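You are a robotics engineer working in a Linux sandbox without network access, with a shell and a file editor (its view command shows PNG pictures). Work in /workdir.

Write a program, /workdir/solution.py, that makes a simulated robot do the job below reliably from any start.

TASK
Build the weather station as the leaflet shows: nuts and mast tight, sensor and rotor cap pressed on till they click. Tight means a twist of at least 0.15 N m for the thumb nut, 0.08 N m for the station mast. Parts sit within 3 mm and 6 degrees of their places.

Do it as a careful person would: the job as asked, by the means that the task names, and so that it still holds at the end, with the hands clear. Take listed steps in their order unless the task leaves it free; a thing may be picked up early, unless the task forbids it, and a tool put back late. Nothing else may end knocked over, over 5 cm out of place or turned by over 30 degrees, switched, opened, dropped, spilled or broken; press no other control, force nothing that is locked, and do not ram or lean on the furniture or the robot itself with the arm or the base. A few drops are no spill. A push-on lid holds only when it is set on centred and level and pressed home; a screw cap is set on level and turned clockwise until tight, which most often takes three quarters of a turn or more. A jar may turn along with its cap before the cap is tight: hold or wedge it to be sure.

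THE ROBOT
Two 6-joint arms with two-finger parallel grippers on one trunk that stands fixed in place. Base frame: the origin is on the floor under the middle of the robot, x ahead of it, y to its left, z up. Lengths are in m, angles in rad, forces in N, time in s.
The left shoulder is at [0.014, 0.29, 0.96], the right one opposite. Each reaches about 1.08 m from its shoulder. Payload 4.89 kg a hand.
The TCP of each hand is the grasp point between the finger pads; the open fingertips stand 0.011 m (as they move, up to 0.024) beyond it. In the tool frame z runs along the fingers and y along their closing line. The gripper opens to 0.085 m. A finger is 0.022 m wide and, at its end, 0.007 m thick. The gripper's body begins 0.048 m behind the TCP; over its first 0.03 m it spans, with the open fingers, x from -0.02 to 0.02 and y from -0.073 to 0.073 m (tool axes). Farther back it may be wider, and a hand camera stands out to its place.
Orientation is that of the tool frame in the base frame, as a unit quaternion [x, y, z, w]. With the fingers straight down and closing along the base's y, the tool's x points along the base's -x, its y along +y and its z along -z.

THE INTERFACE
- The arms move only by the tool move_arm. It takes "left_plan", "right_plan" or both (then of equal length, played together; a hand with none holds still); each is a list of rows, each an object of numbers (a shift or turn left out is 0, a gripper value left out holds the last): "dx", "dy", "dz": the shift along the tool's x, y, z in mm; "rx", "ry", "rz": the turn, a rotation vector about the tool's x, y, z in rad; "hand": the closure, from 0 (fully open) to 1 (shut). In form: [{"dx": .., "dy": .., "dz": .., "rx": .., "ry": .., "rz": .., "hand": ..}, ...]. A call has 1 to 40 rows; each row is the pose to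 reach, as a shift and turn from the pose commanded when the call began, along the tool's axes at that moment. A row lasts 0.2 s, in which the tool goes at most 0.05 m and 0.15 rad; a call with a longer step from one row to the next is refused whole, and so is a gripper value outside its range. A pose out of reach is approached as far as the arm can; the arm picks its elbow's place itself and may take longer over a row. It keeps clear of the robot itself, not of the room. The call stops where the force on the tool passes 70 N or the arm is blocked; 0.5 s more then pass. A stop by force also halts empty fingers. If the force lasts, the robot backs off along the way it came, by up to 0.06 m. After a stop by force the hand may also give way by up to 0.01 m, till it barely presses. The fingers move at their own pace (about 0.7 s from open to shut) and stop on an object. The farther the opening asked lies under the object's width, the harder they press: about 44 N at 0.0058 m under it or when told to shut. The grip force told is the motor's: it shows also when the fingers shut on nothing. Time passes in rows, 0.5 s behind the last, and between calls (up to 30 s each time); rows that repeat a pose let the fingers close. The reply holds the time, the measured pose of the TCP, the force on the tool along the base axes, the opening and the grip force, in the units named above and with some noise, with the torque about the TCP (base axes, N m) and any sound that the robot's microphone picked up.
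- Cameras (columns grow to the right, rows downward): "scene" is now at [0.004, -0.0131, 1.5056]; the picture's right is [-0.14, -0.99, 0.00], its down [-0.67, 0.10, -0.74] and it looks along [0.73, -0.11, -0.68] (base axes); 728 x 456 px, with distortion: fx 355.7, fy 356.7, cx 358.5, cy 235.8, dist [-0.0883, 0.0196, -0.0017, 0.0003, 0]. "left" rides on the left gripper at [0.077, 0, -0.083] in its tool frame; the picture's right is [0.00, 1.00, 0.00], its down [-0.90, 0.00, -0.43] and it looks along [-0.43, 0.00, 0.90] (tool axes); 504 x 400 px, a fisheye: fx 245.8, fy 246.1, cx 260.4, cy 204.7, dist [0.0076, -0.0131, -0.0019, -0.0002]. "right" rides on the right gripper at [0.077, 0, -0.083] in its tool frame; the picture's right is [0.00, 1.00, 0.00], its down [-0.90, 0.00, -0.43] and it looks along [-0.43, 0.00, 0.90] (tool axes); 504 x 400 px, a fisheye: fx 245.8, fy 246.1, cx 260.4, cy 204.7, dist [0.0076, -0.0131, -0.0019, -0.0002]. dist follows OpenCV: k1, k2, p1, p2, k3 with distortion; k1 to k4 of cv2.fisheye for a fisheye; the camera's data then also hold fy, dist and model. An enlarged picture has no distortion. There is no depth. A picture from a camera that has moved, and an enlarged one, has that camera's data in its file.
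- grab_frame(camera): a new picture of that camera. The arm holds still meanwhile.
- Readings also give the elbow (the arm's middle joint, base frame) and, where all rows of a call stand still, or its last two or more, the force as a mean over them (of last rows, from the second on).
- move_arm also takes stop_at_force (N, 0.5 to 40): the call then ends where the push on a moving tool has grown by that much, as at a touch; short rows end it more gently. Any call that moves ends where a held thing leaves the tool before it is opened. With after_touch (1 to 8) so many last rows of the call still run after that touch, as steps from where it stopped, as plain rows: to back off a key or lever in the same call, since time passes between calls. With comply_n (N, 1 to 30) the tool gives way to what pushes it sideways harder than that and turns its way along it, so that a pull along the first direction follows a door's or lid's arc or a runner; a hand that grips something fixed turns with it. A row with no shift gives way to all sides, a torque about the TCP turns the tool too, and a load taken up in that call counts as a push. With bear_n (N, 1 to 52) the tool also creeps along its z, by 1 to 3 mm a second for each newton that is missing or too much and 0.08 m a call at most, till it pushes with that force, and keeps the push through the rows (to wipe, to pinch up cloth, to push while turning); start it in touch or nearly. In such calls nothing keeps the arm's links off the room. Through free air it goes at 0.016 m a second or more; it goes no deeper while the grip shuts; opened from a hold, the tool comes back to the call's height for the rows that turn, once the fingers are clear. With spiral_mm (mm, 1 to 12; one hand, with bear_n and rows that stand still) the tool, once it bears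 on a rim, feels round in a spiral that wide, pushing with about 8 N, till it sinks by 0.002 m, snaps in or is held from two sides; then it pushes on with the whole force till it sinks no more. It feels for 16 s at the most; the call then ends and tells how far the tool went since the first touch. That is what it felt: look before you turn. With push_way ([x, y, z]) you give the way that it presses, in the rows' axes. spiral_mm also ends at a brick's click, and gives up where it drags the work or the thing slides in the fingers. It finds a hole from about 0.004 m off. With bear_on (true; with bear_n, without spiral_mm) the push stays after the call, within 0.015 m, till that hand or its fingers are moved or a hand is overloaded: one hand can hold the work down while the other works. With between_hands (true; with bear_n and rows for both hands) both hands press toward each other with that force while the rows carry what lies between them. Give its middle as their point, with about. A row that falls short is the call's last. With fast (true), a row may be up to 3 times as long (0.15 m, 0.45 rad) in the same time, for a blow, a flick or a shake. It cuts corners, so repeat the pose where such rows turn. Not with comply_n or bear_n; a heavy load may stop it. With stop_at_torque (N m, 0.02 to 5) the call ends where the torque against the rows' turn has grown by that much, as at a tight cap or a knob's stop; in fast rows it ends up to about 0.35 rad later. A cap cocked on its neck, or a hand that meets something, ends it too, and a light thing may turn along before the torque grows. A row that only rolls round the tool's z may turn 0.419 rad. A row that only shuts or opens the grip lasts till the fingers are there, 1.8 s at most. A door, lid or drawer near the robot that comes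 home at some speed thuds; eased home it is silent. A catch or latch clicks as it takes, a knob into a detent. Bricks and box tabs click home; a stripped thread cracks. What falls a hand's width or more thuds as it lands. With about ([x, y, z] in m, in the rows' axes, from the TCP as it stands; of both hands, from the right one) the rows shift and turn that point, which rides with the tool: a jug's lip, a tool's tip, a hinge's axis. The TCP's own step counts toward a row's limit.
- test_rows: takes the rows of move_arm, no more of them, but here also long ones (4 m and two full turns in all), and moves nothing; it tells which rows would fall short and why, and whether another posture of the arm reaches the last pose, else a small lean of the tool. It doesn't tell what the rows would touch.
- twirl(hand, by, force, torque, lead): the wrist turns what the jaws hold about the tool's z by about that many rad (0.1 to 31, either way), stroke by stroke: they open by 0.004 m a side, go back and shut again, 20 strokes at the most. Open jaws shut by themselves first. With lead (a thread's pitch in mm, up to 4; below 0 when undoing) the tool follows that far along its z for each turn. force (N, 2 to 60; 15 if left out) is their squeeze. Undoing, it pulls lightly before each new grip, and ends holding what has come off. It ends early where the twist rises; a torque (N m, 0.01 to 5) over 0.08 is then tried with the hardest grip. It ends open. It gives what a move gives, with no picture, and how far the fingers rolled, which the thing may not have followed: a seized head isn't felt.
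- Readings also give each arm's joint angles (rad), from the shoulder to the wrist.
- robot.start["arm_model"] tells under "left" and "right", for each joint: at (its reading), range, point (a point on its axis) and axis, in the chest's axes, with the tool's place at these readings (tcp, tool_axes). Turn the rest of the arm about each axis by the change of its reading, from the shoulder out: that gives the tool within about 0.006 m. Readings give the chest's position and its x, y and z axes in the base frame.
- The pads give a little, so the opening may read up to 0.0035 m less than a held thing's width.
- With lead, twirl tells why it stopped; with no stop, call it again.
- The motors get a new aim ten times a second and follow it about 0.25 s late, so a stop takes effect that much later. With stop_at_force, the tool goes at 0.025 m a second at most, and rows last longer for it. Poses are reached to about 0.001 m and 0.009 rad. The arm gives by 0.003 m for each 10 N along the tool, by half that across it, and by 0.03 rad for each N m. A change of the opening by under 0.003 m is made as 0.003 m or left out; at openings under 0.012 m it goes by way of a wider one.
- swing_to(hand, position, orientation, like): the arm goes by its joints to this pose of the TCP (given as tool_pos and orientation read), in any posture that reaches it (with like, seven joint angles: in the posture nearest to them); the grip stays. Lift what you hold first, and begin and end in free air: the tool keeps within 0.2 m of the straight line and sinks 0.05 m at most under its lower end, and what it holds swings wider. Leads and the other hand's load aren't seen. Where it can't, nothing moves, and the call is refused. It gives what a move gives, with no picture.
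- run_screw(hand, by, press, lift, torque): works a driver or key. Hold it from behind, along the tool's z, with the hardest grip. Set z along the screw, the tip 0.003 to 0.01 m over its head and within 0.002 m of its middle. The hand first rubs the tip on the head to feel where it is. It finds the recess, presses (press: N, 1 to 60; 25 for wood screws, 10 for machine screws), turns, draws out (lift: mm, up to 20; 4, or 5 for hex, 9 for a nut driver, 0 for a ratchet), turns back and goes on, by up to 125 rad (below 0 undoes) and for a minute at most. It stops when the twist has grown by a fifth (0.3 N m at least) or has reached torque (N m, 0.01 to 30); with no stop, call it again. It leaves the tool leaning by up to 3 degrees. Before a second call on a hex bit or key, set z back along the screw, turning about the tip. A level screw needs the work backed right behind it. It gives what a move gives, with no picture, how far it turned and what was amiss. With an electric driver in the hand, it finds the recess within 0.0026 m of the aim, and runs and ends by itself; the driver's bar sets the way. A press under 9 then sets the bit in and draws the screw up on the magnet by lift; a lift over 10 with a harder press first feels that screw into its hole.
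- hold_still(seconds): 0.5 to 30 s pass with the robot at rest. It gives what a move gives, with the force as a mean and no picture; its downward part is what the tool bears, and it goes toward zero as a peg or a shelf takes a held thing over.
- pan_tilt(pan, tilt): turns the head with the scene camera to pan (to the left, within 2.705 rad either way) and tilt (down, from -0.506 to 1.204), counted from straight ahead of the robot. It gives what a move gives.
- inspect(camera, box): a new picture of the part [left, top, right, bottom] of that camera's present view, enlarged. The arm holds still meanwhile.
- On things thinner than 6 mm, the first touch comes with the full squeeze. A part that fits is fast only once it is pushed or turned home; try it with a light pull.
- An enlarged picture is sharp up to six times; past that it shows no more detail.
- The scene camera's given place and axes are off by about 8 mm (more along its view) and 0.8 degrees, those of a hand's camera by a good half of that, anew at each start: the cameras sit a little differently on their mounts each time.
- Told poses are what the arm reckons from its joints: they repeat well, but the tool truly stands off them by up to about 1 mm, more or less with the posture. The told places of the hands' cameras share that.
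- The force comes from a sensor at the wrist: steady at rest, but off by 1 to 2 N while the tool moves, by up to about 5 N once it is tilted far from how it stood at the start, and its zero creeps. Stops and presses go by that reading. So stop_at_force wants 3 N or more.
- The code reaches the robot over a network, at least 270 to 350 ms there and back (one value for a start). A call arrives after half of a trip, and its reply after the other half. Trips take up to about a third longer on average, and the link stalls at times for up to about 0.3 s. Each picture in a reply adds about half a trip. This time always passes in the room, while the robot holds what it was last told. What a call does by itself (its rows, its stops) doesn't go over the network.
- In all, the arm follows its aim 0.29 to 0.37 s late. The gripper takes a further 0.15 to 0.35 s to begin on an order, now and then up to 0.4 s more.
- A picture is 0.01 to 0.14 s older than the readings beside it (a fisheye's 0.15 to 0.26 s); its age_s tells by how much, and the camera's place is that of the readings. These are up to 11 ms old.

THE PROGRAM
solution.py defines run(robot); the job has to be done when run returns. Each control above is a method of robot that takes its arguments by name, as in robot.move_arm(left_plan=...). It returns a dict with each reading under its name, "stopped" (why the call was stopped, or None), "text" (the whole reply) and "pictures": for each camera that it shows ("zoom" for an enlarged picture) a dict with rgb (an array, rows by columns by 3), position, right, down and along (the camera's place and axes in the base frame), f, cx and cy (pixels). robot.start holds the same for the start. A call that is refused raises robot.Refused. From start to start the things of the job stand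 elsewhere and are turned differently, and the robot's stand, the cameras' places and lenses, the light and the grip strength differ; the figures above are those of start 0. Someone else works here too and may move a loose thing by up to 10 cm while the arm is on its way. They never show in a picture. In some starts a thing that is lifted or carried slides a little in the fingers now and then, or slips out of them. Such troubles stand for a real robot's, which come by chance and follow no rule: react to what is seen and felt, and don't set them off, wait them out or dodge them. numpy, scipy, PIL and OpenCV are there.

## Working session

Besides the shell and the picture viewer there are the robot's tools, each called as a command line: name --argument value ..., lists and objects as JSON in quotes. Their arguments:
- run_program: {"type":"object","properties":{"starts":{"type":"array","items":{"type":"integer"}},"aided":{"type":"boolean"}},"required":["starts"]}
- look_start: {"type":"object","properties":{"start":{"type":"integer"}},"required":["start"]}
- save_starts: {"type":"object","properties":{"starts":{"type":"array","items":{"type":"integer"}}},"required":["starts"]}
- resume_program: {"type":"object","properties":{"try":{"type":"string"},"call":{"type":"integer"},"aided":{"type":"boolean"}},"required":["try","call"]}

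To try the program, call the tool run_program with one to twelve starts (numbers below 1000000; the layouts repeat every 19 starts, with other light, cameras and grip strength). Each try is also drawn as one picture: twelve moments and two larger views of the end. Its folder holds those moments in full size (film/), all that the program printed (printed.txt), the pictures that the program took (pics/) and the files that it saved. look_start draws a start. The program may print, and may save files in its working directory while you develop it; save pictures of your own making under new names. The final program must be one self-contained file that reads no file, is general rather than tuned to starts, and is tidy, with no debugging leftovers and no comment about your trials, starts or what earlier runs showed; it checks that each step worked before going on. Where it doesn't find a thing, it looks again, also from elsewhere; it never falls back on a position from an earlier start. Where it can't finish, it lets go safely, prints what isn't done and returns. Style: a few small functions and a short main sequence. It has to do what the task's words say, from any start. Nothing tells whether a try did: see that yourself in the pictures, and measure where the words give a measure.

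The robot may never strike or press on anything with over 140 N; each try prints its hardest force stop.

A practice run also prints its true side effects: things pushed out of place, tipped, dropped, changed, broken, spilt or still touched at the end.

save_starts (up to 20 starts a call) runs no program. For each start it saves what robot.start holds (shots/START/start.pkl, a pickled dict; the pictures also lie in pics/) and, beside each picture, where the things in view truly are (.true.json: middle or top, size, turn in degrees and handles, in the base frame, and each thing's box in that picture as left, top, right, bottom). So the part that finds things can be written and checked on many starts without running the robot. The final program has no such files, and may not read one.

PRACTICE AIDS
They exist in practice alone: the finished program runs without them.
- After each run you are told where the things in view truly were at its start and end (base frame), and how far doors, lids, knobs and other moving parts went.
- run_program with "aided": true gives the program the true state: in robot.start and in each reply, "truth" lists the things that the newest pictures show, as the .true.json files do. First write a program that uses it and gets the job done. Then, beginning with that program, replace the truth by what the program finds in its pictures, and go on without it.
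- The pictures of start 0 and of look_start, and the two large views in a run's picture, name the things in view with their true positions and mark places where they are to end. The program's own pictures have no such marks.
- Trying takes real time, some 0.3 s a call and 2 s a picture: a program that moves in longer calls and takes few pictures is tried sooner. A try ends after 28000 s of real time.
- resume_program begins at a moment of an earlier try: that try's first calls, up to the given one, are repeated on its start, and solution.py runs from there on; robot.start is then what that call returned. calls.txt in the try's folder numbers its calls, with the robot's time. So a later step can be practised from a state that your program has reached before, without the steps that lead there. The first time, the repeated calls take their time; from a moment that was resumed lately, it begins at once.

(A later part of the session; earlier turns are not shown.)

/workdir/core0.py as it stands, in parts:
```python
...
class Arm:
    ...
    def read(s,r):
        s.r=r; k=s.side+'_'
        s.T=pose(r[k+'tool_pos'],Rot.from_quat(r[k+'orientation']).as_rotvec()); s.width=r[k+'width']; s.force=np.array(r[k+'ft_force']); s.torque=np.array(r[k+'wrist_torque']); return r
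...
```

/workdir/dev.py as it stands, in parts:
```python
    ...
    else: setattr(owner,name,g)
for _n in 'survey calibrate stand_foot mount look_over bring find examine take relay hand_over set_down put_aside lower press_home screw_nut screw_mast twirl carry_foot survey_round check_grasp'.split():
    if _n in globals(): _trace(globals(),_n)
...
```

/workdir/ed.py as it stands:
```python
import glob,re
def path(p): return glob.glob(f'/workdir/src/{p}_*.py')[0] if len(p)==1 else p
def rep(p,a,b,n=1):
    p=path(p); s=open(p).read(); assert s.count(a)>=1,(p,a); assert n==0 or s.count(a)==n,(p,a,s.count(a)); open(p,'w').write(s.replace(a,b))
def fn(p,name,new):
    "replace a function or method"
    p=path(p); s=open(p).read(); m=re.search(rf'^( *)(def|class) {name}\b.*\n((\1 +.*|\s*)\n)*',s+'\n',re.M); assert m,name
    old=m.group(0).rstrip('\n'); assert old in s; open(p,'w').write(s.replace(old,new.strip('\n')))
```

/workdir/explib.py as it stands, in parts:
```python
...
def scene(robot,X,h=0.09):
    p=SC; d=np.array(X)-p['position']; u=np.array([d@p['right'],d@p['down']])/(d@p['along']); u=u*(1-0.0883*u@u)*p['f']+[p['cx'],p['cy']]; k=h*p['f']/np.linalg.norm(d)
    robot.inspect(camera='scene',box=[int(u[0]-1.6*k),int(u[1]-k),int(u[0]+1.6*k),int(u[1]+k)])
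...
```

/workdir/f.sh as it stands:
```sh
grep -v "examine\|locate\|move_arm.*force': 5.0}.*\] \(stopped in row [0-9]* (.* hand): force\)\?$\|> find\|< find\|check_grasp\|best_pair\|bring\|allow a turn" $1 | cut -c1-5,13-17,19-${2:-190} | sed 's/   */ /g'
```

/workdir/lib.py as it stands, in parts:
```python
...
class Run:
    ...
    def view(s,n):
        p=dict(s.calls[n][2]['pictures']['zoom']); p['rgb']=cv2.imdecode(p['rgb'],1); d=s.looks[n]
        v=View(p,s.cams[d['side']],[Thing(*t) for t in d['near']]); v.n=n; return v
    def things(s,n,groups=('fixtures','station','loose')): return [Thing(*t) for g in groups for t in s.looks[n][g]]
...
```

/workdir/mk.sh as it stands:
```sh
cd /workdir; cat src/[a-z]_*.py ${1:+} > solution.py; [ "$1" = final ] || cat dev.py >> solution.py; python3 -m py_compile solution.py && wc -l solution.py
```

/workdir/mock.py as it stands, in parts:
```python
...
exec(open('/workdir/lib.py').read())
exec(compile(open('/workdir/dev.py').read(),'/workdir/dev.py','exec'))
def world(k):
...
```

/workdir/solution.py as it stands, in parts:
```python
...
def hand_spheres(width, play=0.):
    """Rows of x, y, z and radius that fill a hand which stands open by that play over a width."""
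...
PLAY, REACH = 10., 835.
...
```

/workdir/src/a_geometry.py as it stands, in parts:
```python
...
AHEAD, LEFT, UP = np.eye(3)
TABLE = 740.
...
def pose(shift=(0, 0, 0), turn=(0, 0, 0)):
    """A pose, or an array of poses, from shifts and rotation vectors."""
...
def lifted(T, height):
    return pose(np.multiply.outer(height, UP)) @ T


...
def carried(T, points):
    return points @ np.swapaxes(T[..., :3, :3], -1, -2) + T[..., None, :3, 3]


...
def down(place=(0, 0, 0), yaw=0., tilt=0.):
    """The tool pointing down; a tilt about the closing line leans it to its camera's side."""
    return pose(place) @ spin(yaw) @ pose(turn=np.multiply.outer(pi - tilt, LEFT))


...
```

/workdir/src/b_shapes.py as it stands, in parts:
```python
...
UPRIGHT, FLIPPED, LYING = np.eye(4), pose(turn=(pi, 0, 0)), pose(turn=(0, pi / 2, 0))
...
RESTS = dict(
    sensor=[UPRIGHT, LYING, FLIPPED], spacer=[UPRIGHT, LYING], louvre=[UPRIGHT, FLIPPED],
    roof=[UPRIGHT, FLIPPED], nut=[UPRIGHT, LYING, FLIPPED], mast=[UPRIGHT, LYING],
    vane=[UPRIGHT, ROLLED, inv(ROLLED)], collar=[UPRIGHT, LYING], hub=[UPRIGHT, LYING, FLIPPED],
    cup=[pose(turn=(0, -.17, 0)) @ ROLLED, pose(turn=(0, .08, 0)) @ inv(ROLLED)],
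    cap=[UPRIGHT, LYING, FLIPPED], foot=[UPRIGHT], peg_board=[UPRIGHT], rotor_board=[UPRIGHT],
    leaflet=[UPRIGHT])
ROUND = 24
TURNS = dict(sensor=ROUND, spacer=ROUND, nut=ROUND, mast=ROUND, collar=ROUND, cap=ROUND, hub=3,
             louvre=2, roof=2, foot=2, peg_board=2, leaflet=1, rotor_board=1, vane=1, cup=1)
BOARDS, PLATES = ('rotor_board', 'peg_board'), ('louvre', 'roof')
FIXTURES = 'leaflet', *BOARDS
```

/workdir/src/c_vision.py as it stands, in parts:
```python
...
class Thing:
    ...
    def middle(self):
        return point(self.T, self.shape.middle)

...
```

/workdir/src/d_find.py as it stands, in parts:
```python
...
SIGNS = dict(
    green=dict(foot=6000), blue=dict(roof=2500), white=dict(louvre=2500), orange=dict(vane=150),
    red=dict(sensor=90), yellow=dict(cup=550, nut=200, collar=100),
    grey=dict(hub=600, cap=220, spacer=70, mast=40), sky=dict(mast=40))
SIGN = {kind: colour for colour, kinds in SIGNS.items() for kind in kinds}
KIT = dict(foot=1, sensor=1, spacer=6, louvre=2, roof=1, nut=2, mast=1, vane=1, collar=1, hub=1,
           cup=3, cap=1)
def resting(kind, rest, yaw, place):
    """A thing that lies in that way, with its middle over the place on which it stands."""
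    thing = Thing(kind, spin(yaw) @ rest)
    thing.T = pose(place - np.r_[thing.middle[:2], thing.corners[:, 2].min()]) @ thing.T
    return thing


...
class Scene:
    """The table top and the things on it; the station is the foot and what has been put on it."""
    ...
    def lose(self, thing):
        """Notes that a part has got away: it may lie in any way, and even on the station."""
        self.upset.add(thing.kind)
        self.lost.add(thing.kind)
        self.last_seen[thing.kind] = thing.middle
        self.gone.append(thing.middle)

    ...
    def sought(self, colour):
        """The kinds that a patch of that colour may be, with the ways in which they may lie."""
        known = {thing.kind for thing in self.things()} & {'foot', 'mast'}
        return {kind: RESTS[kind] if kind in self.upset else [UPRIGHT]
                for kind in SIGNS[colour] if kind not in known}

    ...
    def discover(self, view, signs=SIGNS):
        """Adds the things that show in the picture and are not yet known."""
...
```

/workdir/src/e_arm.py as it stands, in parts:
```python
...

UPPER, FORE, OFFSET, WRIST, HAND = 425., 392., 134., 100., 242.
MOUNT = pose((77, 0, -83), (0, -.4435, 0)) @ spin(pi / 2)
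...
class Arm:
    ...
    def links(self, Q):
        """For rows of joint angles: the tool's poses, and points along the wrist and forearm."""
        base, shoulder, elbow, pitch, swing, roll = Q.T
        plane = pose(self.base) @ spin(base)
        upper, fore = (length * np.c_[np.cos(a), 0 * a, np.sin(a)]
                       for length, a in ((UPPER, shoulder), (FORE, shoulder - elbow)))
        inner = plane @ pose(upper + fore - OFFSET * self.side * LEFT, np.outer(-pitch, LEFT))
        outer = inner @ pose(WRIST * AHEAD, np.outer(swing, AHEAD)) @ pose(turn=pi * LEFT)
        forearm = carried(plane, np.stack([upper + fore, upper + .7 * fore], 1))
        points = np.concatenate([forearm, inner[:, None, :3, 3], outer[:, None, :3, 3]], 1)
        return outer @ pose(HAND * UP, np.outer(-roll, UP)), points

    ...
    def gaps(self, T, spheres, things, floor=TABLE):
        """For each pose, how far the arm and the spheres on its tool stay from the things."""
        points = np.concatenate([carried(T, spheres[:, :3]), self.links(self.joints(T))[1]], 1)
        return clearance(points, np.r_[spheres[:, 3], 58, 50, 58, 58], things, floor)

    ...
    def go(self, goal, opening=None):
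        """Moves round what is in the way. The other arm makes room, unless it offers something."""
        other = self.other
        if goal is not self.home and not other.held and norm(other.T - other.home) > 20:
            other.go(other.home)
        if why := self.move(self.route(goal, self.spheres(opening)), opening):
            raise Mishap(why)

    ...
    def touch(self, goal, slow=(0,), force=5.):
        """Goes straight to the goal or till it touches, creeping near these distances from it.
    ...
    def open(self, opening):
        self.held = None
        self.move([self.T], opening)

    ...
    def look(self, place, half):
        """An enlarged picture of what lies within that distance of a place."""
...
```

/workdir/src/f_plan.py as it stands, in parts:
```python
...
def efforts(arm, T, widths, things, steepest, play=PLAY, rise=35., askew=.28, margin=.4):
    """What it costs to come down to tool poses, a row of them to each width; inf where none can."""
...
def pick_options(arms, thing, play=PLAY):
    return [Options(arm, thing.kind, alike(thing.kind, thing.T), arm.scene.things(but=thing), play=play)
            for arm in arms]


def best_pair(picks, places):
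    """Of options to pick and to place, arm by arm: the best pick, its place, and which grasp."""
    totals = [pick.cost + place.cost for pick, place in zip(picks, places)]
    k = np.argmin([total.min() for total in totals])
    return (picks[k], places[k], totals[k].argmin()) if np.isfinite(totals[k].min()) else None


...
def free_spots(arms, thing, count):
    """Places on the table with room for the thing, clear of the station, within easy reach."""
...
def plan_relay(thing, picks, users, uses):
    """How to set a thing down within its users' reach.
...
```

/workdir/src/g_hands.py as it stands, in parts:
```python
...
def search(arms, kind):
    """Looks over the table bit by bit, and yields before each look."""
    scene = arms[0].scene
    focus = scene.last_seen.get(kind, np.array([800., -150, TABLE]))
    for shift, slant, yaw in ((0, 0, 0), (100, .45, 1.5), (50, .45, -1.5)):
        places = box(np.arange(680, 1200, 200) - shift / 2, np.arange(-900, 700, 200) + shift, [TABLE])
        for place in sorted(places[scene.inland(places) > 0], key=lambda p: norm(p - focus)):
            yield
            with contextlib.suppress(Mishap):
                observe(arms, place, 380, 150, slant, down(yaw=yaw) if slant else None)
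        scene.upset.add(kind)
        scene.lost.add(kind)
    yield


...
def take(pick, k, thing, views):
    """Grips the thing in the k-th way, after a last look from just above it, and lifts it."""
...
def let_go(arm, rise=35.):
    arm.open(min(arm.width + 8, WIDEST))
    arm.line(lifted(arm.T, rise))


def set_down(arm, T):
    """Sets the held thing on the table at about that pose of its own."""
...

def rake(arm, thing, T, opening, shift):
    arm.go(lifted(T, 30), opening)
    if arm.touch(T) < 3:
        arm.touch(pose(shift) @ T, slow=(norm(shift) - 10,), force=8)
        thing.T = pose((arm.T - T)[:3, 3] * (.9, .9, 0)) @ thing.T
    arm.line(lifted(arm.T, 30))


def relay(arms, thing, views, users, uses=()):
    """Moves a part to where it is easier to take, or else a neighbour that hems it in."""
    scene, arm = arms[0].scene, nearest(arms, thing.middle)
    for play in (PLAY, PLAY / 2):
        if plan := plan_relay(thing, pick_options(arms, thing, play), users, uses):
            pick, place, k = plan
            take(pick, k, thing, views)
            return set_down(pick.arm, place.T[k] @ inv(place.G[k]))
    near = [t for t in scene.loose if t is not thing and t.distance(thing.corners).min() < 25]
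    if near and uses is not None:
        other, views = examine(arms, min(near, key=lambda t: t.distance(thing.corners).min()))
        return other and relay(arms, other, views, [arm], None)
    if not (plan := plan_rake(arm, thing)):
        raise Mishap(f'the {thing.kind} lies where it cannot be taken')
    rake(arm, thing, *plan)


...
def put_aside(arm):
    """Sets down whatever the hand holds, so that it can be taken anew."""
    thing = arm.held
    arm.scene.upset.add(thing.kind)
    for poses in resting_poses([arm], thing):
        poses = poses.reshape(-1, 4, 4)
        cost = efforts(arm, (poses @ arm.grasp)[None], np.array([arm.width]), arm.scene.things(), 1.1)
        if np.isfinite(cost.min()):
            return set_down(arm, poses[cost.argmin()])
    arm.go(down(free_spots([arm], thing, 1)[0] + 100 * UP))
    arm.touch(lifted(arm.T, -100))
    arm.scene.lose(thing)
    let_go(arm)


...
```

```bash
cd /workdir && cat > tmp/e.py <<'E'
from ed import *
rep('b',"""    leaflet=[UPRIGHT])
ROUND""","""    leaflet=[UPRIGHT])
# A fallen thing may also end up like this, but nothing is set down so.
PERCHES = dict(cup=[UPRIGHT, pose(turn=(0, -.26, 0)) @ FLIPPED],
               vane=[pose(turn=(0, .15, 0)) @ FLIPPED])
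ROUND""")
rep('d',"""        known = {thing.kind for thing in self.things()} & {'foot', 'mast'}
        return {kind: RESTS[kind] if kind in self.upset else [UPRIGHT]
                for kind in SIGNS[colour] if kind not in known}""","""        known = [thing.kind for thing in self.station]
        known += [thing.kind for thing in self.loose if thing.kind in ('foot', 'mast')]
        return {kind: RESTS[kind] + PERCHES.get(kind, []) if kind in self.upset else [UPRIGHT]
                for kind in SIGNS[colour] if known.count(kind) < KIT[kind]}""")
rep('e',"""        forearm = carried(plane, np.stack([upper + fore, upper + .7 * fore], 1))
        points = np.concatenate([forearm, inner[:, None, :3, 3], outer[:, None, :3, 3]], 1)
        return outer @ pose(HAND * UP, np.outer(-roll, UP)), points""","""        forearm = carried(plane, np.stack([upper + .6 * fore, upper + fore], 1))
        points = np.concatenate([forearm, inner[:, None, :3, 3], outer[:, None, :3, 3]], 1)
        points = np.concatenate([points, (points[:, 1:] + points[:, :-1]) / 2], 1)
        return outer @ pose(HAND * UP, np.outer(-roll, UP)), points""")
rep('e',"np.r_[spheres[:, 3], 58, 50, 58, 58]","np.r_[spheres[:, 3], [LINK] * 7]")
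rep('e',"UPPER, FORE, OFFSET, WRIST, HAND = 425., 392., 134., 100., 242.","UPPER, FORE, OFFSET, WRIST, HAND, LINK = 425., 392., 134., 100., 242., 68.")
rep('g',"""        scene.upset.add(kind)
        scene.lost.add(kind)
    yield""","""        scene.upset.add(kind)
        scene.lost.add(kind)
        scene.loose[:] = [t for t in scene.loose if SIGN[t.kind] != SIGN[kind] or t.credit > 1]
    yield""")
rep('g','''    """Looks over the table bit by bit, and yields before each look."""''','''    """Looks over the table bit by bit, and yields before each look.

    After each round, doubtful finds that the part may have been taken for are given up.
    """''')
rep('g',"""        if plan := plan_relay(thing, pick_options(arms, thing, play), users, uses):
            pick, place, k = plan
            take(pick, k, thing, views)
            return set_down(pick.arm, place.T[k] @ inv(place.G[k]))
""","""        picks = pick_options(arms, thing, play)
        if plan := plan_relay(thing, picks, users, uses):
            pick, place, k = plan
            take(pick, k, thing, views)
            return set_down(pick.arm, place.T[k] @ inv(place.G[k]))
    if thing.kind in PERCHES and (plan := best_pair(picks, picks)):
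        take(plan[0], plan[2], thing, views)
        return tip_over(plan[0].arm)
""")
rep('g',"""            return set_down(arm, poses[cost.argmin()])
    arm.go(down(free_spots([arm], thing, 1)[0] + 100 * UP))
    arm.touch(lifted(arm.T, -100))
    arm.scene.lose(thing)
    let_go(arm)
""","""            return set_down(arm, poses[cost.argmin()])
    tip_over(arm)
""")
rep('g',"""def rake(arm, thing, T, opening, shift):""",'''def tip_over(arm):
    """Lowers the held thing to the table with the hand leaning, and lets it topple onto its side."""
    thing, spheres = arm.held, arm.spheres()
    T = np.concatenate([down(spot, np.arange(0, 2 * pi, pi / 6)) @ pose(turn=lean * AHEAD)
                        for spot in free_spots([arm], thing, 5) for lean in (-.9, .9)])
    T = lifted(T, TABLE + 4 - (carried(T, spheres[:, :3])[..., 2] - spheres[:, 3]).min(1))
    cost = efforts(arm, T[None], np.array([arm.width]), arm.scene.things(), 1, askew=1)[0]
    arm.go(lifted(T[cost.argmin()], 30))
    arm.touch(lifted(arm.T, -40), slow=(6,))
    arm.scene.upset.add(thing.kind)
    arm.scene.loose.append(thing)
    let_go(arm)


def rake(arm, thing, T, opening, shift):''')
rep('/workdir/dev.py',"set_down put_aside lower","set_down put_aside tip_over rake lower")
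E
python tmp/e.py && cat > tmp/v.py <<'E'
exec(open('lib.py').read())
for k,rs in PERCHES.items():
    for r in rs:
        t=resting(k,r,0,np.zeros(3)); c=t.corners; print(k,c[c[:,2]<.6].round(1).tolist())
R=Run(151)
for n in (502,508,577,585,619,629):
    v=R.view(n); sc=Scene(); sc.depths=np.full((260,560),200.); sc.fixtures=R.things(n,('fixtures',)); sc.station=R.things(n,('station',)); sc.lost={'cup'}
    import time; t0=time.time(); sc.discover(v,['yellow']); print(n,[(t.kind,t.middle.round(1),t.T[2,2].round(2),round(t.credit,2)) for t in sc.loose],time.time()-t0)
E
python tmp/v.py; sed -n 1,200p mock.py | grep -n "FLIP\|environ" | cut -c1-220
```

```text
cup [[-30.2, 1.5, 0.0], [-30.2, 7.1, 0.0], [-24.6, 1.5, 0.0], [-24.6, 7.1, 0.0]]
cup [[-29.2, 1.2, 0.0], [-29.2, -9.8, 0.0], [13.1, -6.0, 0.1], [17.3, -6.0, 0.1]]
vane [[-48.6, 1.1, 0.2], [-48.6, -1.1, 0.2], [23.0, -1.3, 0.0], [22.4, -3.8, 0.1], [21.1, -6.0, 0.3], [19.3, -7.9, 0.6], [19.3, 7.9, 0.6], [21.1, 6.0, 0.3], [22.4, 3.8, 0.1], [23.0, 1.3, 0.0], [43.5, -1.4, 0.2], [43.5, 1.4, 0.2]]
502 [('cup', array([ 964.5, -487.8,  752.5]), np.float64(-0.97), np.float64(0.85))] 0.36041712760925293
508 [('cup', array([ 975. , -604.6,  747.5]), np.float64(0.0), np.float64(1.3)), ('cup', array([ 962.8, -491.2,  752.5]), np.float64(-0.97), np.float64(0.82))] 0.6342079639434814
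577 [('cup', array([ 963.6, -492.7,  747.4]), np.float64(-0.01), np.float64(0.66))] 0.37178540229797363
585 [('cup', array([ 964.2, -490.3,  752.5]), np.float64(-0.96), np.float64(0.88))] 0.32125306129455566
619 [('cup', array([ 963.1, -493.8,  747.5]), np.float64(0.01), np.float64(0.9))] 0.34171009063720703
629 [('cup', array([ 963.8, -493.3,  747.4]), np.float64(-0.02), np.float64(0.69))] 0.41954565048217773
16:FLIP={e.split(':')[0]:int(e.split(':')[1]) for e in os.environ.get('FLIP','').split(',') if e}
18:    if name=='mount' and (kind:=a[1].kind) in FLIP:
19:        r=FLIP.pop(kind)
86:            F=pose(2*t.shape.middle)@FLIPPED; t.T=t.T@F
167:        m=Mock(k,float(os.environ.get('SLIP',0))); t0=time.process_time(); buf=io.StringIO()
```

```bash
cd /workdir && cat resume.py; sed -n 14,30p mock.py | cut -c1-260; sed -n 150,185p mock.py | cut -c1-240; sed -n 498,503p runs/026_start151/calls.txt; sed -n 570,574p runs/026_start151/calls.txt
```

```text
"python3 resume.py RUN LOOK FIRST LAST [python code]: solution.py goes on from the scene of that look with STEPS[FIRST:LAST]"
import sys,zlib,base64,os
exec(open('/workdir/lib.py').read())
R=Run(sys.argv[1]); n=int(sys.argv[2]); d=R.looks[n]
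sc=Scene(); sc.chart([R.view(k) for k in sorted(R.looks)[:3]])
state=dict(groups={g:[(k,T.tolist()) for k,T in d[g]] for g in('fixtures','station','loose')},depths=np.uint8(sc.depths.clip(0,255)).tobytes(),
  cams={s:(c.error.tolist(),c.table.tolist()) for s,c in R.cams.items()},lens={s:{k:R.calls[0][2]['pictures'][s][k] for k in('f','cx','cy')} for s in R.cams})
blob=base64.b64encode(zlib.compress(pickle.dumps(state))).decode()
os.system('./mk.sh')
open('solution.py','a').write(f'''
import zlib,base64
_S=_pickle.loads(zlib.decompress(base64.b64decode("{blob}")))
def _run(robot):
    robot.start['pictures']={{s:dict(l,rgb=np.zeros((400,504,3))) for s,l in _S['lens'].items()}}
    scene=Scene(); arms=left,right=[Arm(robot,name,scene) for name in('left','right')]; left.other,right.other=right,left
    for g,ts in _S['groups'].items(): setattr(scene,g,[Thing(k,np.array(T)) for k,T in ts])
    for t in scene.loose: t.credit=1
    scene.depths=np.frombuffer(_S['depths'],np.uint8).reshape(260,560)*1.; scene.site=scene.station[0].T[:3,3]
    for a in arms: a.camera.error,a.camera.table=np.array(_S['cams'][a.name][0]),np.float32(_S['cams'][a.name][1])
{open(sys.argv[5]).read() if len(sys.argv)>5 else ''}
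    for step in STEPS[{sys.argv[3]}:{sys.argv[4]}]:
        install(arms,step)
''')
    return W
import os
FLIP={e.split(':')[0]:int(e.split(':')[1]) for e in os.environ.get('FLIP','').split(',') if e}
def _flip(name,a,k):
    if name=='mount' and (kind:=a[1].kind) in FLIP:
        r=FLIP.pop(kind)
        for t in [t for t in m.W if t.kind==kind]:
            t.T=resting(kind,RESTS[kind][r],m.rng.random()*6,np.r_[t.middle[:2],t.corners[:,2].min()]).T
            _D.scene.loose[:]=[o for o in _D.scene.loose if norm(o.middle-t.middle)>15]; _D.scene.lose(t); _D.scene.lost.clear()
        raise Mishap('flipped')
_D.hook=_flip
BASE=np.array([90.,76,61])
def rgb_of(c):
    c=dict(brass='wood',steel='white',sky='white',dim='grey').get(c,c); a,b,l=COLOURS[c][0]
    return (BASE+4)*np.exp(np.array([a+l,l,b+l]))-4
LIGHT=unit(np.array([.3,.4,1]))
def render(C,f,c,size,things,rng):
                    s.note('slip',_s(t)); return s.reply('the held thing left the tool','thud')
            if stop_at_force and not h and min(abs(s.w[a]-45),abs(s.w[a]-12))<.01:
                for t in s.W:
                    if t.kind in KIT and A.gaps(T[None],hand_spheres(s.w[a]),[t],0)[0]<0: t.T=pose((T-P)[:3,3]*(1,1,0))@t.T
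            sp=hand_spheres(s.w[a]); others=[t for t in s.W if not(h and t is h[0])]+hand_things(s.T[b:='left' if a=='right' else 'right'],s.w[b])
            if not h and stop_at_force and s.w[a]<1 and s.station and T[2,3]-24.4<s.station[-1].corners[:,2].max(): return s.reply('force')
            if A.gaps(T[None],sp,others)[0]<-.5: hit|={'hand hits '+t.kind+str(sp[(t.distance(carried(T,sp[:,:3]))-sp[:,3]).argmin()].round().tolist()) for t in others if A.gaps(T[None],sp,[t],0)[0]<-.5} or {'hand hits table'}
            if h and not stop_at_force: hit|={f'{h[0].kind} hits '+t.kind for t in others if norm(t.middle-h[0].middle)<t.shape.radius+h[0].shape.radius and t.kind!='finger' and t.distance(carried(h[0].T,h[0].shape.points[::5])).min()<-1.5}
        if hit: s.note('HIT',hit)
        return s.reply()
    def hold_still(s,seconds): s.tq+=.02; return s.reply()
    def twirl(s,hand,by,lead,torque,**k):
        s.t+=100; s.w[hand]=dict(nut=32,mast=14)[s.station[-1].kind]; t=s.station[-1]; d={'nut':5.4,'mast':4}[t.kind]; t.T=lifted(t.T,-d); s.T[hand]=lifted(s.T[hand],-d)
        return s.reply('the twist at the wrist rose to the torque asked for')
if __name__=='__main__':
    import os
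    for k in map(int,sys.argv[1:]):
        m=Mock(k,float(os.environ.get('SLIP',0))); t0=time.process_time(); buf=io.StringIO()
        with contextlib.redirect_stdout(buf): run(m,f'/workdir/tmp/mock{k}.txt',None,None)
        bad=collections.Counter(n for n in m.notes if not n.startswith(('seated','slip')))
        out=buf.getvalue().split('\n'); out=[f'{l}x{n}' if n>1 else l for l,n in collections.Counter(out).items() if l]
        print(k,f'on:{len(m.station)} cpu {time.process_time()-t0:.0f}',' | '.join(out).replace('Trying again: ','')[-900:],list(bad)[:6],flush=True)
498 1598.6 s move_arm
499 1602.7 s move_arm
500 1603.1 s inspect
501 1606.8 s move_arm
502 1607.1 s inspect
503 1611.3 s move_arm
570 1767.8 s inspect
571 1771.7 s move_arm
572 1772.0 s inspect
573 1778.2 s move_arm
574 1782.6 s move_arm
```

```bash
cd /workdir && sed -i 's/resting(kind,RESTS\[kind\]\[r\]/resting(kind,(RESTS[kind]+PERCHES.get(kind,[]))[r]/' mock.py && ./mk.sh && head -5 mock.py | cut -c1-200; (OMP_NUM_THREADS=1 FLIP=vane:3 timeout 560 python mock.py 3 & OMP_NUM_THREADS=1 FLIP=cup:3 timeout 560 python mock.py 5; wait); grep -h "tip_over\|rake" tmp/mock3.txt tmp/mock5.txt | cut -c1-150
```

```text
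2010 solution.py
import sys,pickle,time,io
exec(open('/workdir/lib.py').read())
exec(compile(open('/workdir/dev.py').read(),'/workdir/dev.py','exec'))
def world(k):
    g=pickle.load(open('/workdir/tmp/good.pkl','rb'))[k]; h=pickle.load(open('/workdir/tmp/things.pkl','rb'))[k]
3 on:20 cpu 139 flipped. | The weather station is built. | calls 648 t 1537 cpu 140 mem 362 ['topples vane', "HIT {'hand hits table'}", 'spiral collar 0.94']
5 on:20 cpu 161 flipped. | The weather station is built. | calls 652 t 1533 cpu 161 mem 426 ['topples cup', "HIT {'hand hits cup[-4.0, -16.0, 7.0, 6.0]'}", "HIT {'hand hits cup[11.0, 9.0, 24.0, 0.0]', 'hand hits rotor_board[0.0, -49.0, -80.0, 19.0]'}", "HIT {'hand hits cup[11.0, -9.0, 24.0, 0.0]'}", "HIT {'hand hits cup[8.0, 13.0, 21.0, 4.0]'}"]
 465 1171.6 109.2       > tip_over right
 492 1204.0 128.2       > tip_over right
 542 1310.8 141.0       > tip_over right
 590 1405.2 151.8       > tip_over right
```

```bash
cd /workdir && cat > tmp/e.py <<'E'
from ed import *
fn('g','tip_over','''def tip_over(arm):
    """Lets go of the held thing just over the table, leaning so far that it topples onto its side."""
    thing, spheres = arm.held, np.vstack([arm.spheres(), hand_spheres(arm.width, PLAY)])
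    T = np.concatenate([down(spot, np.arange(0, 2 * pi, pi / 6)) @ pose(turn=lean * AHEAD)
                        for spot in free_spots([arm], thing, 5) for lean in (-.9, .9)])
    T = lifted(T, TABLE + 2 - (carried(T, spheres[:, :3])[..., 2] - spheres[:, 3]).min(1))
    cost = efforts(arm, T[None], np.array([arm.width]), arm.scene.things(), 1, askew=1)[0]
    goal = T[(cost + np.linspace(0, .5, len(T))).argmin()]
    arm.go(lifted(goal, 30))
    arm.touch(goal)
    arm.scene.loose.append(thing)
    let_go(arm)
''')
E
python tmp/e.py && grep -n "def tip_over" -A16 src/g_hands.py | tail -5 && python resume.py 151 572 18 20 && wc -l solution.py; (OMP_NUM_THREADS=1 nohup python mock.py 0 1 2 3 4 5 6 7 8 9 10 11 12 13 14 15 16 17 18 > tmp/mock_all.txt 2>&1 &)
```

```text
185-
186-
187-def rake(arm, thing, T, opening, shift):
188-    arm.go(lifted(T, 30), opening)
189-    if arm.touch(T) < 3:
2010 solution.py
2023 solution.py
```

resume_program --try "026_start151" --call 572

```text
start 151: the program ran to its end; ended at 2148 s after 140 calls; force stops 0; side effects: none; picture: runs/027_start151/film.png
truly, at the start (base frame, m): station foot middle [0.919, -0.241, 0.802], turned 160.0 degrees; shield louvre middle [0.644, 0.259, 0.747], turned -99.0 degrees; shield louvre middle [0.724, -0.216, 0.747], turned 102.0 degrees; shield roof middle [0.941, 0.036, 0.753], turned 4.0 degrees; shield spacer middle [0.768, 0.267, 0.748], turned -77.0 degrees; shield spacer middle [0.792, -0.211, 0.748], turned -17.0 degrees; shield spacer middle [0.652, 0.016, 0.748], turned -150.0 degrees; shield spacer middle [0.746, 0.162, 0.756], turned 14.0 degrees; shield spacer middle [0.822, -0.04, 0.748], turned -111.0 degrees; wind vane middle [0.901, -0.537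, 0.76], turned -176.0 degrees; spindle collar middle [0.773, -0.313, 0.749], turned -136.0 degrees; rotor hub middle [0.945, -0.385, 0.748], turned -151.0 degrees; wind cup middle [0.955, -0.472, 0.748], turned 39.0 degrees; wind cup middle [0.861, -0.671, 0.747], turned 27.0 degrees; wind cup middle [0.975, -0.605, 0.747], turned 92.0 degrees; air sensor middle [0.85, -0.1, 0.748], turned 80.0 degrees
truly, at the end (base frame, m): station foot middle [0.701, -0.075, 0.802], turned -177.0 degrees; shield louvre middle [0.7, -0.075, 0.821], turned -178.0 degrees; shield louvre middle [0.701, -0.075, 0.802], turned -178.0 degrees; shield roof middle [0.701, -0.074, 0.846], turned 3.0 degrees; shield spacer middle [0.739, -0.073, 0.836], turned -63.0 degrees; shield spacer middle [0.739, -0.073, 0.817], turned -21.0 degrees; shield spacer middle [0.738, -0.073, 0.798], turned -136.0 degrees; shield spacer middle [0.663, -0.076, 0.817], turned 9.0 degrees; shield spacer middle [0.663, -0.077, 0.798], turned -126.0 degrees; wind vane middle [0.716, -0.074, 0.913], turned -177.0 degrees; spindle collar middle [0.701, -0.074, 0.926], turned -143.0 degrees; rotor hub middle [0.702, -0.074, 0.943], turned -177.0 degrees; wind cup middle [0.724, -0.039, 0.954], turned 63.0 degrees; wind cup middle [0.721, -0.111, 0.954], turned -57.0 degrees; wind cup middle [0.66, -0.073, 0.954], turned -177.0 degrees; air sensor middle [0.701, -0.075, 0.807], turned 109.0 degrees
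calls 140 t 2148 cpu 27 mem 185
```

```bash
cd /workdir; cat runs/027_start151/printed.txt; ./f.sh runs/027_start151/log.txt 200 | head -90; cat tmp/mock_all.txt; pgrep -af mock.py
```

```text
calls 140 t 2148 cpu 27 mem 185
 0 2.0> mount cup#19 19:17:12
 0 2.0 > look_over cup#19
 2 2.4 settle hub(701.7,-74.7,195.1 up1.00) (v2) moved [0.0, -0.0, 0.3] turn [-0.0, 0.0, 0.1] share 0.85
 2 2.4 < look_over -> False
 70 10.5 discover +cup(937.5,-483.2,7.7 up-0.02 c0.70)
 74 11.7 settle cup(936.6,-489.3,13.4 up1.00 c0.65) (v72 v74) moved [0.1, -0.1, -0.2] turn [0.5, 0.7, -0.1] share 0.25
 74 12.0 settle cup(935.8,-489.6,5.8 up-0.04 c0.56) (v72 v74) moved [-0.3, -0.1, 0.4] turn [-2.1, -2.5, -1.2] share 0.32
 74 12.4 settle cup(936.4,-485.9,9.9 up-0.95 c0.77) (v72 v74) moved [-0.0, 0.3, -1.8] turn [-20.7, 13.7, 2.6] share 0.54
 74 12.7 settle cup(985.4,-500.8,5.6 up-0.95 c0.61) (v72 v74) moved [-0.9, -0.9, -1.8] turn [2.5, 4.7, -4.3] share 0.35
 74 12.9 = plan_handover cup(936.4,-485.9,11.8 up-0.95 c1.04) left:0 right:2 -> None
 74 12.9 = plan_handover cup(936.4,-485.9,11.8 up-0.95 c1.04) right:0 left:2 -> None
 74 12.9 > relay cup(936.4,-485.9,11.8 up-0.95 c1.04) (v72 v74) (left:2 right:2)
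 74 16.2 = plan_relay cup(936.4,-485.9,11.8 up-0.95 c1.04) (left:0 right:0) (left:2 right:2) -> None
 74 19.5 = plan_relay cup(936.4,-485.9,11.8 up-0.95 c1.04) (left:0 right:2) (left:2 right:2) -> None
 74 19.5 > take right:2 269 cup(936.4,-485.9,11.8 up-0.95 c1.04) (v72 v74)
 76 20.0 settle cup(936.3,-486.2,10.8 up-0.95 c1.04) (v72 v74 v76) moved [-0.1, -0.1, -1.0] turn [-0.1, 0.0, 0.8] share 0.56
 78 20.0 = touch right [936.5,-481.5,27.8 lean0.27] -> 0.41
 80 20.0 > tip_over right
 82 20.1 = touch right [875.0,-270.0,31.3 lean0.90] -> 0.33
 86 20.3 forget -cup(877.9,-256.3,20.4 up-0.59 c1.04)
 86 20.7 discover +cup(883.1,-247.9,6.4 up0.01 c1.32)
 88 21.6 settle cup(883.0,-247.8,7.3 up0.02 c1.32) (v86 v88) moved [0.0, -0.1, 0.4] turn [-0.1, -0.7, -0.2] share 0.83
 88 21.9 settle cup(890.0,-243.1,4.4 up-0.03 c0.76) (v86 v88) moved [1.0, -1.3, -3.7] turn [5.4, 3.4, -2.2] share 0.38
 88 22.1 = plan_handover cup(883.0,-247.8,7.3 up0.02 c1.33) left:0 right:2 -> None
 88 22.2 = plan_handover cup(883.0,-247.8,7.3 up0.02 c1.33) right:28 left:2 -> (870 24 [847.6,0.6,74.5 lean2.36])
 88 22.2 > take right:28 870 cup(883.0,-247.8,7.3 up0.02 c1.33) (v86 v88)
 91 22.6 settle cup(883.0,-247.8,7.0 up0.02 c1.33) (v86 v88 v91) moved [-0.0, 0.1, -0.3] turn [0.0, 0.0, 0.2] share 0.76
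 93 22.6 = touch right [921.1,-282.3,27.0 lean0.06] -> 0.74
 95 22.6 > hand_over right left [847.6,0.6,74.5 lean2.36] [3.5,0.0,-714.1 lean0.00] 11.00
 97 22.8 settle cup(847.6,0.4,72.8 up0.71) (v97) moved [0.3, 0.2, -0.4] turn [0.9, 0.5, 3.2] share 0.75
 99 23.1 settle cup(847.3,-0.5,72.7 up0.71) (v99) moved [-0.3, -1.1, 0.0] turn [-0.0, -0.5, -0.3] share 0.66
 101 23.1 = touch left [850.3,17.8,91.0 lean0.78] -> 0.37
 106 23.2 settle cup(847.0,-1.2,73.6 up0.71) (v106) moved [-0.3, -0.7, 0.9] turn [-0.4, 0.1, -0.0] share 0.77
 108 23.5 settle cup(707.1,-63.4,236.5 up1.00) (v108) moved [-0.8, 0.9, 0.6] turn [-0.5, -0.1, 0.7] share 0.73
 108 23.6 settle hub(701.9,-75.2,194.7 up1.00) (v108) moved [0.2, -0.5, -0.1] turn [-0.0, -0.0, 0.7] share 0.95
 108 23.6 > lower left cup#19 [708.9,-60.0,235.8 lean0.01]
 110 23.6 = touch left [709.1,-59.5,232.8 lean0.00] -> 2.64
 110 23.6 < lower -> True
 113 23.8 settle cup(708.2,-61.8,208.8 up1.00) (v113) moved [0.3, 1.3, -2.0] turn [-0.1, 0.1, -0.8] share 0.66
 113 23.9 = is_seated cup#19 (v113) -> True
 113 23.9> survey_round [905.3, -256.7, 766.1]
 116 24.2> mount cap#20 19:21:57
 116 24.2 > look_over cap#20
 118 24.7 settle hub(701.0,-74.5,194.7 up1.00) (v118) moved [-0.0, 0.0, -0.1] turn [-0.0, -0.0, -0.0] share 0.71
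 118 24.7 < look_over -> False
 122 25.5 settle cap(650.4,-681.4,1.4 up1.00 c1.12) (v120 v122) moved [-0.0, -0.1, 0.4] turn [-0.0, -0.0, -1.1] share 0.72
 122 26.1 > take right:13 12 cap(650.4,-681.4,1.4 up1.00 c1.22) (v120 v122)
 124 26.4 settle cap(650.4,-681.2,1.0 up1.00 c1.22) (v120 v122 v124) moved [0.1, 0.2, -0.3] turn [-0.0, 0.0, 0.1] share 0.72
 126 26.4 = touch right [650.4,-681.2,27.3 lean0.00] -> 0.32
 130 26.7 settle cap(702.0,-74.6,239.0 up1.00) (v130) moved [0.4, -0.2, -0.8] turn [-0.0, -0.1, 0.1] share 0.85
 130 26.8 settle hub(701.9,-74.7,194.5 up1.00) (v130) moved [0.9, -0.1, -0.3] turn [-0.0, -0.0, -0.0] share 0.75
 130 26.8 > lower right cap#20 [701.7,-74.2,247.5 lean0.01]
 132 26.9 = touch right [702.0,-74.5,246.0 lean0.01] -> 1.95
 132 26.9 < lower -> True
 135 27.0 settle cap(701.3,-74.7,222.6 up1.00) (v135) moved [-0.6, -0.1, 0.3] turn [-0.0, 0.0, -0.1] share 0.86
 135 27.1 = is_seated cap#20 (v135) -> True
 135 27.1> press_home cap(701.3,-74.7,222.2 up1.00)
 137 27.1 = touch right [701.2,-74.7,257.9 lean0.00] -> 4.09
 138 27.2 [move_arm right {'bear_n': 15}] z=261.7 w=0.0 F=[-2.5, -0.4, 15.1] 
 139 27.2 [move_arm right {'bear_n': 30}] z=260.3 w=0.0 F=[-5.3, -1.6, 30.4] heard: snap
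 140 27.2END foot(701.1,-74.3,0.0 up1.00) sensor(700.8,-74.2,50.0 up1.00) spacer(738.6,-72.1,50.1 up1.00) spacer(663.3,-76.0,50.0 up1.00) louvre(701.0,-74.1,55.0 up1.00) spacer(739.3,-72.3,69
0 on:20 cpu 148 The weather station is built. | calls 629 t 1531 cpu 149 mem 369 ['spiral louvre 1.01']
1 on:20 cpu 140 The weather station is built. | calls 604 t 1467 cpu 289 mem 369 ["HIT {'hand hits spacer[-7.0, 36.0, -34.0, 12.0]'}", "HIT {'hand hits spacer[-7.0, 30.0, -34.0, 12.0]'}"]
2 on:20 cpu 138 The weather station is built. | calls 594 t 1447 cpu 427 mem 395 ['spiral collar 0.91']
3 on:20 cpu 148 The weather station is built. | calls 626 t 1488 cpu 575 mem 395 []
4 on:20 cpu 139 The weather station is built. | calls 586 t 1430 cpu 714 mem 410 []
5 on:20 cpu 112 The weather station is built. | calls 593 t 1415 cpu 826 mem 428 []
6 on:20 cpu 111 The weather station is built. | calls 597 t 1443 cpu 937 mem 428 []
7 on:20 cpu 152 The weather station is built. | calls 631 t 1475 cpu 1089 mem 428 ["HIT {'louvre hits cap'}"]
8 on:20 cpu 160 the vane was not between the fingers. | The weather station is built. | calls 706 t 1671 cpu 1250 mem 428 []
9 on:20 cpu 126 The weather station is built. | calls 627 t 1481 cpu 1376 mem 428 []
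10 on:20 cpu 133 The weather station is built. | calls 606 t 1456 cpu 1509 mem 428 []
11 on:20 cpu 126 The weather station is built. | calls 592 t 1433 cpu 1636 mem 428 ['spiral collar 0.92']
12 on:20 cpu 148 The weather station is built. | calls 622 t 1462 cpu 1783 mem 444 []
13 on:0 cpu 63 Not finished: no sensor is to be found. Not yet put on: sensor, spacer, spacer, louvre, spacer, spacer, louvre, spacer, spacer, roof, nut, nut, mast, vane, collar, hub, cup, cup, cup, cap. | calls 280 t 615 cpu 1847 mem 444 []
14 on:20 cpu 158 The weather station is built. | calls 608 t 1469 cpu 2005 mem 444 []
15 on:20 cpu 155 The weather station is built. | calls 611 t 1466 cpu 2160 mem 444 ['spiral louvre 1.29']
16 on:20 cpu 157 The weather station is built. | calls 610 t 1483 cpu 2318 mem 450 []
17 on:20 cpu 161 The weather station is built. | calls 606 t 1448 cpu 2478 mem 450 []
18 on:20 cpu 155 The weather station is built. | calls 602 t 1480 cpu 2634 mem 453 []
```

```bash
cd /workdir && grep -n "sensor" tmp/mock13.txt | cut -c1-220 | head -20; ./f.sh tmp/mock13.txt 170 | sed -n 20,70p; grep -n -B14 "HIT" tmp/mock1.txt | cut -c1-170 | head -50
```

```text
18:  56  111.4 1800.8     discover +sensor(669.9,1.9,7.9 up-0.00 c0.96) +spacer(736.5,179.1,8.0 up1.00 c1.14) +spacer(740.1,84.2,8.0 up1.00 c1.09)
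37:  65  129.5 1805.3   = plan_site  foot(938.0,-219.5,0.0 up1.00 c1.42) -> ([640.0,-15.0,0.0 lean3.14] (sensor(669.9,1.9,7.9 up-0.00 c0.96)))
39:  67  133.4 1805.9   = plan_site  foot(938.0,-219.5,0.0 up1.00 c1.42) -> ([640.0,-15.0,0.0 lean3.14] (sensor(669.9,1.9,7.9 up-0.00 c0.96)))
40:  67  133.4 1805.9   > examine  sensor(669.9,1.9,7.9 up-0.00 c0.96)
41:  72  146.9 1807.0       settle sensor(669.8,2.0,8.4 up-0.00 c0.96) (v70 v72) moved [-0.1, 0.1, 0.2] turn [-0.0, -0.0, -1.7] share 0.72
42:  72  146.9 1807.3       settle sensor(656.3,19.9,9.1 up0.00 c0.59) (v70 v72) moved [-0.0, 0.1, 0.3] turn [0.0, 0.0, 7.3] share 0.47
43:  72  146.9 1807.6       settle sensor(669.8,2.0,8.6 up-0.01 c0.47) (v70 v72) moved [-2.3, -1.0, 0.2] turn [-3.1, 3.4, 33.8] share 0.73
44:  72  146.9 1807.6       locate +sensor(669.8,2.0,8.4 up-0.00 c1.22) -sensor(669.9,1.9,7.9 up-0.00 c0.96)
45:  72  146.9 1807.6   < examine -> (sensor(669.8,2.0,8.4 up-0.00 c1.22) (v70 v72))
46:  72  146.9 1807.6   > relay  sensor(669.8,2.0,8.4 up-0.00 c1.22) (v70 v72) (left)
48:  72  146.9 1808.6     = plan_relay sensor(669.8,2.0,8.4 up-0.00 c1.22) (left:187 right:198) (left) () -> (right:198 right:10 154)
49:  72  146.9 1808.6     > take right:198 154 sensor(669.8,2.0,8.4 up-0.00 c1.22) (v70 v72)
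50:  76  159.3 1809.3         settle sensor(669.9,1.7,8.2 up-0.00 c1.22) (v76) moved [0.1, -0.3, -0.1] turn [-0.0, -0.0, -0.2] share 0.77
55:  82  171.8 1810.0           settle sensor(649.9,165.0,30.9 up1.00) (v82) moved [0.0, 0.1, -0.0] turn [-0.3, 0.7, 0.0] share 0.91
89: 108  218.6 1816.4 > mount  sensor#1 19:03:01
90: 108  218.6 1816.4   > look_over  sensor#1
93: 110  221.3 1816.8   > bring  sensor#1
94: 110  221.3 1816.8     > find  sensor
95: 110  221.3 1816.8       > examine  sensor(650.1,164.9,0.0 up1.00 c1.22)
96: 115  233.4 1817.8           locate -sensor(650.1,164.9,0.0 up1.00 c1.22)
 56 1801. discover +spacer(833.6,300.8,0.0 up1.00 c1.19)
 56 1801. discover +spacer(686.3,223.8,0.0 up1.00 c1.18)
 61 1802. settle mast(828.2,-559.9,7.3 up1.00) (v59 v61) moved [0.2, 0.1, -0.6] turn [-0.2, 0.2, 0.0] share 0.76
 61 1803. settle mast(828.2,-559.9,7.3 up1.00 c1.26) (v59 v61) moved [0.0, 0.0, -0.0] turn [-0.0, 0.0, 0.1] share 0.77
 61 1803. > stand_foot 
 65 1804. settle foot(938.0,-219.5,-0.0 up1.00 c1.40) (v63 v65) moved [0.0, -0.0, -0.0] turn [0.0, 0.0, 0.0] share 0.92
 65 1805. settle foot(938.0,-219.5,-0.0 up1.00 c0.59) (v63 v65) moved [-0.2, 0.3, -0.0] turn [0.0, 0.0, -9.6] share 0.92
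 65 1805. = plan_site foot(938.0,-219.5,0.0 up1.00 c1.42) -> ([640.0,-15.0,0.0 lean3.14] (sensor(669.9,1.9,7.9 up-0.00 c0.96)))
 65 1805. > survey_round [640.0, -15.0, 740.0]
 67 1805. = plan_site foot(938.0,-219.5,0.0 up1.00 c1.42) -> ([640.0,-15.0,0.0 lean3.14] (sensor(669.9,1.9,7.9 up-0.00 c0.96)))
 72 1807. settle sensor(669.8,2.0,8.4 up-0.00 c0.96) (v70 v72) moved [-0.1, 0.1, 0.2] turn [-0.0, -0.0, -1.7] share 0.72
 72 1807. settle sensor(656.3,19.9,9.1 up0.00 c0.59) (v70 v72) moved [-0.0, 0.1, 0.3] turn [0.0, 0.0, 7.3] share 0.47
 72 1807. settle sensor(669.8,2.0,8.6 up-0.01 c0.47) (v70 v72) moved [-2.3, -1.0, 0.2] turn [-3.1, 3.4, 33.8] share 0.73
 72 1807. > relay sensor(669.8,2.0,8.4 up-0.00 c1.22) (v70 v72) (left)
 72 1808. = plan_relay sensor(669.8,2.0,8.4 up-0.00 c1.22) (left:187 right:198) (left) () -> (right:198 right:10 154)
 72 1808. > take right:198 154 sensor(669.8,2.0,8.4 up-0.00 c1.22) (v70 v72)
 76 1809. settle sensor(669.9,1.7,8.2 up-0.00 c1.22) (v76) moved [0.1, -0.3, -0.1] turn [-0.0, -0.0, -0.2] share 0.77
 78 1809. = touch right [650.8,26.2,24.4 lean1.05] -> 0.11
 80 1809. > set_down right [650.0,165.0,1.0 lean3.14]
 82 1810. settle sensor(649.9,165.0,30.9 up1.00) (v82) moved [0.0, 0.1, -0.0] turn [-0.3, 0.7, 0.0] share 0.91
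 84 1810. [move_arm right {'stop_at_force': 5.0}] z=31.1 w=15.4 F=[0, 0, 0] force
 84 1810. = touch right [635.8,156.7,26.1 lean0.53] -> 5.04
 90 1811. settle foot(938.0,-219.6,-0.1 up1.00 c1.38) (v88 v90) moved [0.0, -0.0, -0.0] turn [-0.0, 0.0, 0.0] share 0.90
 90 1812. settle foot(938.0,-219.6,-0.1 up1.00 c0.53) (v88 v90) moved [-0.3, -0.1, -0.2] turn [-0.0, 0.0, -11.1] share 0.90
 90 1812. = plan_site foot(938.0,-219.6,0.0 up1.00 c1.40) -> ([640.0,-15.0,0.0 lean3.14] ())
 90 1812. > survey_round [640.0, -15.0, 740.0]
 92 1813. = plan_site foot(938.0,-219.6,0.0 up1.00 c1.40) -> ([640.0,-15.0,0.0 lean3.14] ())
 92 1813. > carry_foot foot(938.0,-219.6,0.0 up1.00 c1.40) (v88 v90) [640.0,-15.0,0.0 lean3.14]
 92 1813. > take right:96 56 foot(938.0,-219.6,0.0 up1.00 c1.40) (v88 v90)
 94 1814. settle foot(938.0,-219.6,-0.1 up1.00 c1.40) (v88 v90 v94) moved [0.0, 0.0, -0.1] turn [-0.0, 0.0, -0.0] share 0.90
 96 1814. = touch right [938.0,-219.6,53.7 lean0.00] -> 0.08
 98 1814. > set_down right [640.0,-15.0,1.0 lean3.14]
 100 1814. settle foot(639.7,-14.8,30.8 up1.00) (v100) moved [-0.3, 0.0, 0.0] turn [0.2, 0.1, -0.0] share 0.90
 102 1814. [move_arm right {'stop_at_force': 5.0}] z=54.0 w=41.7 F=[0, 0, 0] force
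 102 1814. = touch right [640.2,-15.0,48.8 lean0.00] -> 5.22
 104 1814. < carry_foot -> True
 108 1816. settle foot(640.1,-15.1,0.2 up1.00 c1.37) (v106 v108) moved [-0.0, 0.0, 0.1] turn [-0.0, -0.0, 0.0] share 0.93
 108 1816. = plan_site foot(640.1,-15.1,0.2 up1.00 c1.43) -> ([640.1,-15.1,0.2 lean3.14] ())
 108 1816. > mount sensor#1 19:03:01
 108 1816. > look_over sensor#1
 110 1816. settle foot(640.1,-15.2,0.1 up1.00 c1.43) (v110) moved [0.0, -0.0, -0.1] turn [-0.1, 0.0, 0.0] share 0.97
 110 1816. < look_over -> False
 129 1820. discover +sensor(650.2,165.1,0.0 up1.00 c0.64)
 141 1822. forget -vane(790.5,-610.8,-0.0 up1.00 c1.01)
 141 1822. discover +vane(782.0,-619.8,-0.1 up1.00 c0.82)
 162 1825. forget -vane(782.0,-619.8,-0.1 up1.00 c0.82)
 162 1825. discover +vane(791.6,-611.0,0.0 up1.00 c1.05)
 193 1831. discover +sensor(650.3,165.2,0.0 up1.00 c0.86)
 240 1840. discover +spacer(839.1,-582.8,15.4 up-0.00 c1.27) -mast(828.2,-559.9,7.3 up1.00 c1.27)
 243 1841. discover +sensor(650.3,165.1,-0.0 up1.00 c0.82)
 256 1843. forget -vane(791.6,-611.0,0.0 up1.00 c1.05) -spacer(839.1,-582.8,15.4 up-0.00 c1.27)
299- 245  489.9 216.7           [move_arm left {'stop_at_force': 5.0}] z=27.6 w=15.7 F=[0, 0, 0] force
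300- 245  489.9 216.7         = touch left [882.1,299.9,22.5 lean0.00] -> 5.09
301- 247  492.9 216.7     > find  spacer
302- 247  492.9 216.7       > examine  spacer(875.0,292.0,7.5 up0.00 c1.36)
303- 251  499.7 217.8           settle spacer(875.1,291.9,7.5 up-0.00 c1.25) (v249 v251) moved [-0.0, -0.0, 0.0] turn [-0.0, 0.0, 0.0] share 0.87
304- 251  499.7 218.0           settle spacer(875.1,307.8,7.9 up0.00 c1.24) (v249 v251) moved [-0.0, -0.0, 0.1] turn [-0.0, 0.0, 0.0] share 0.86
305- 251  499.7 218.2           settle spacer(883.1,299.7,2.2 up-0.00 c0.71) (v249 v251) moved [-0.7, 0.0, -6.2] turn [-0.0, 0.0, -0.6] share 0.44
306- 251  499.7 218.5           settle spacer(867.2,299.8,2.1 up-0.00 c0.63) (v249 v251) moved [0.9, -0.4, -4.0] turn [-0.0, 0.0, 1.1] share 0.45
307- 251  499.7 218.5           locate +spacer(875.1,291.9,7.5 up-0.00 c1.37) -spacer(875.0,292.0,7.5 up0.00 c1.36)
308- 251  499.7 218.5       < examine -> (spacer(875.1,291.9,7.5 up-0.00 c1.37) (v249 v251))
309- 251  499.7 218.5     < find -> (spacer(875.1,291.9,7.5 up-0.00 c1.37) (v249 v251))
310- 251  499.7 219.4     = best_pair (left:145 right:0) (left:75 right:75) -> (left:145 left:75 322)
311- 251  499.7 219.4     > take left:145 322 spacer(875.1,291.9,7.5 up-0.00 c1.37) (v249 v251)
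312- 253  503.8 219.8         settle spacer(875.0,291.9,7.7 up-0.00 c1.37) (v249 v251 v253) moved [-0.0, -0.1, 0.2] turn [-0.0, 0.0, 0.0] share 0.88
313: 254  505.3 219.9       MOCK HIT {'hand hits spacer[-7.0, 36.0, -34.0, 12.0]'}
314- 255  507.8 219.9         [move_arm left {'stop_at_force': 5.0}] z=23.9 w=25.0 F=[0, 0, 0] 
315- 255  507.8 219.9       = touch left [875.2,317.5,23.9 lean1.05] -> 0.05
316: 255  507.8 219.9       MOCK HIT {'hand hits spacer[-7.0, 30.0, -34.0, 12.0]'}
```

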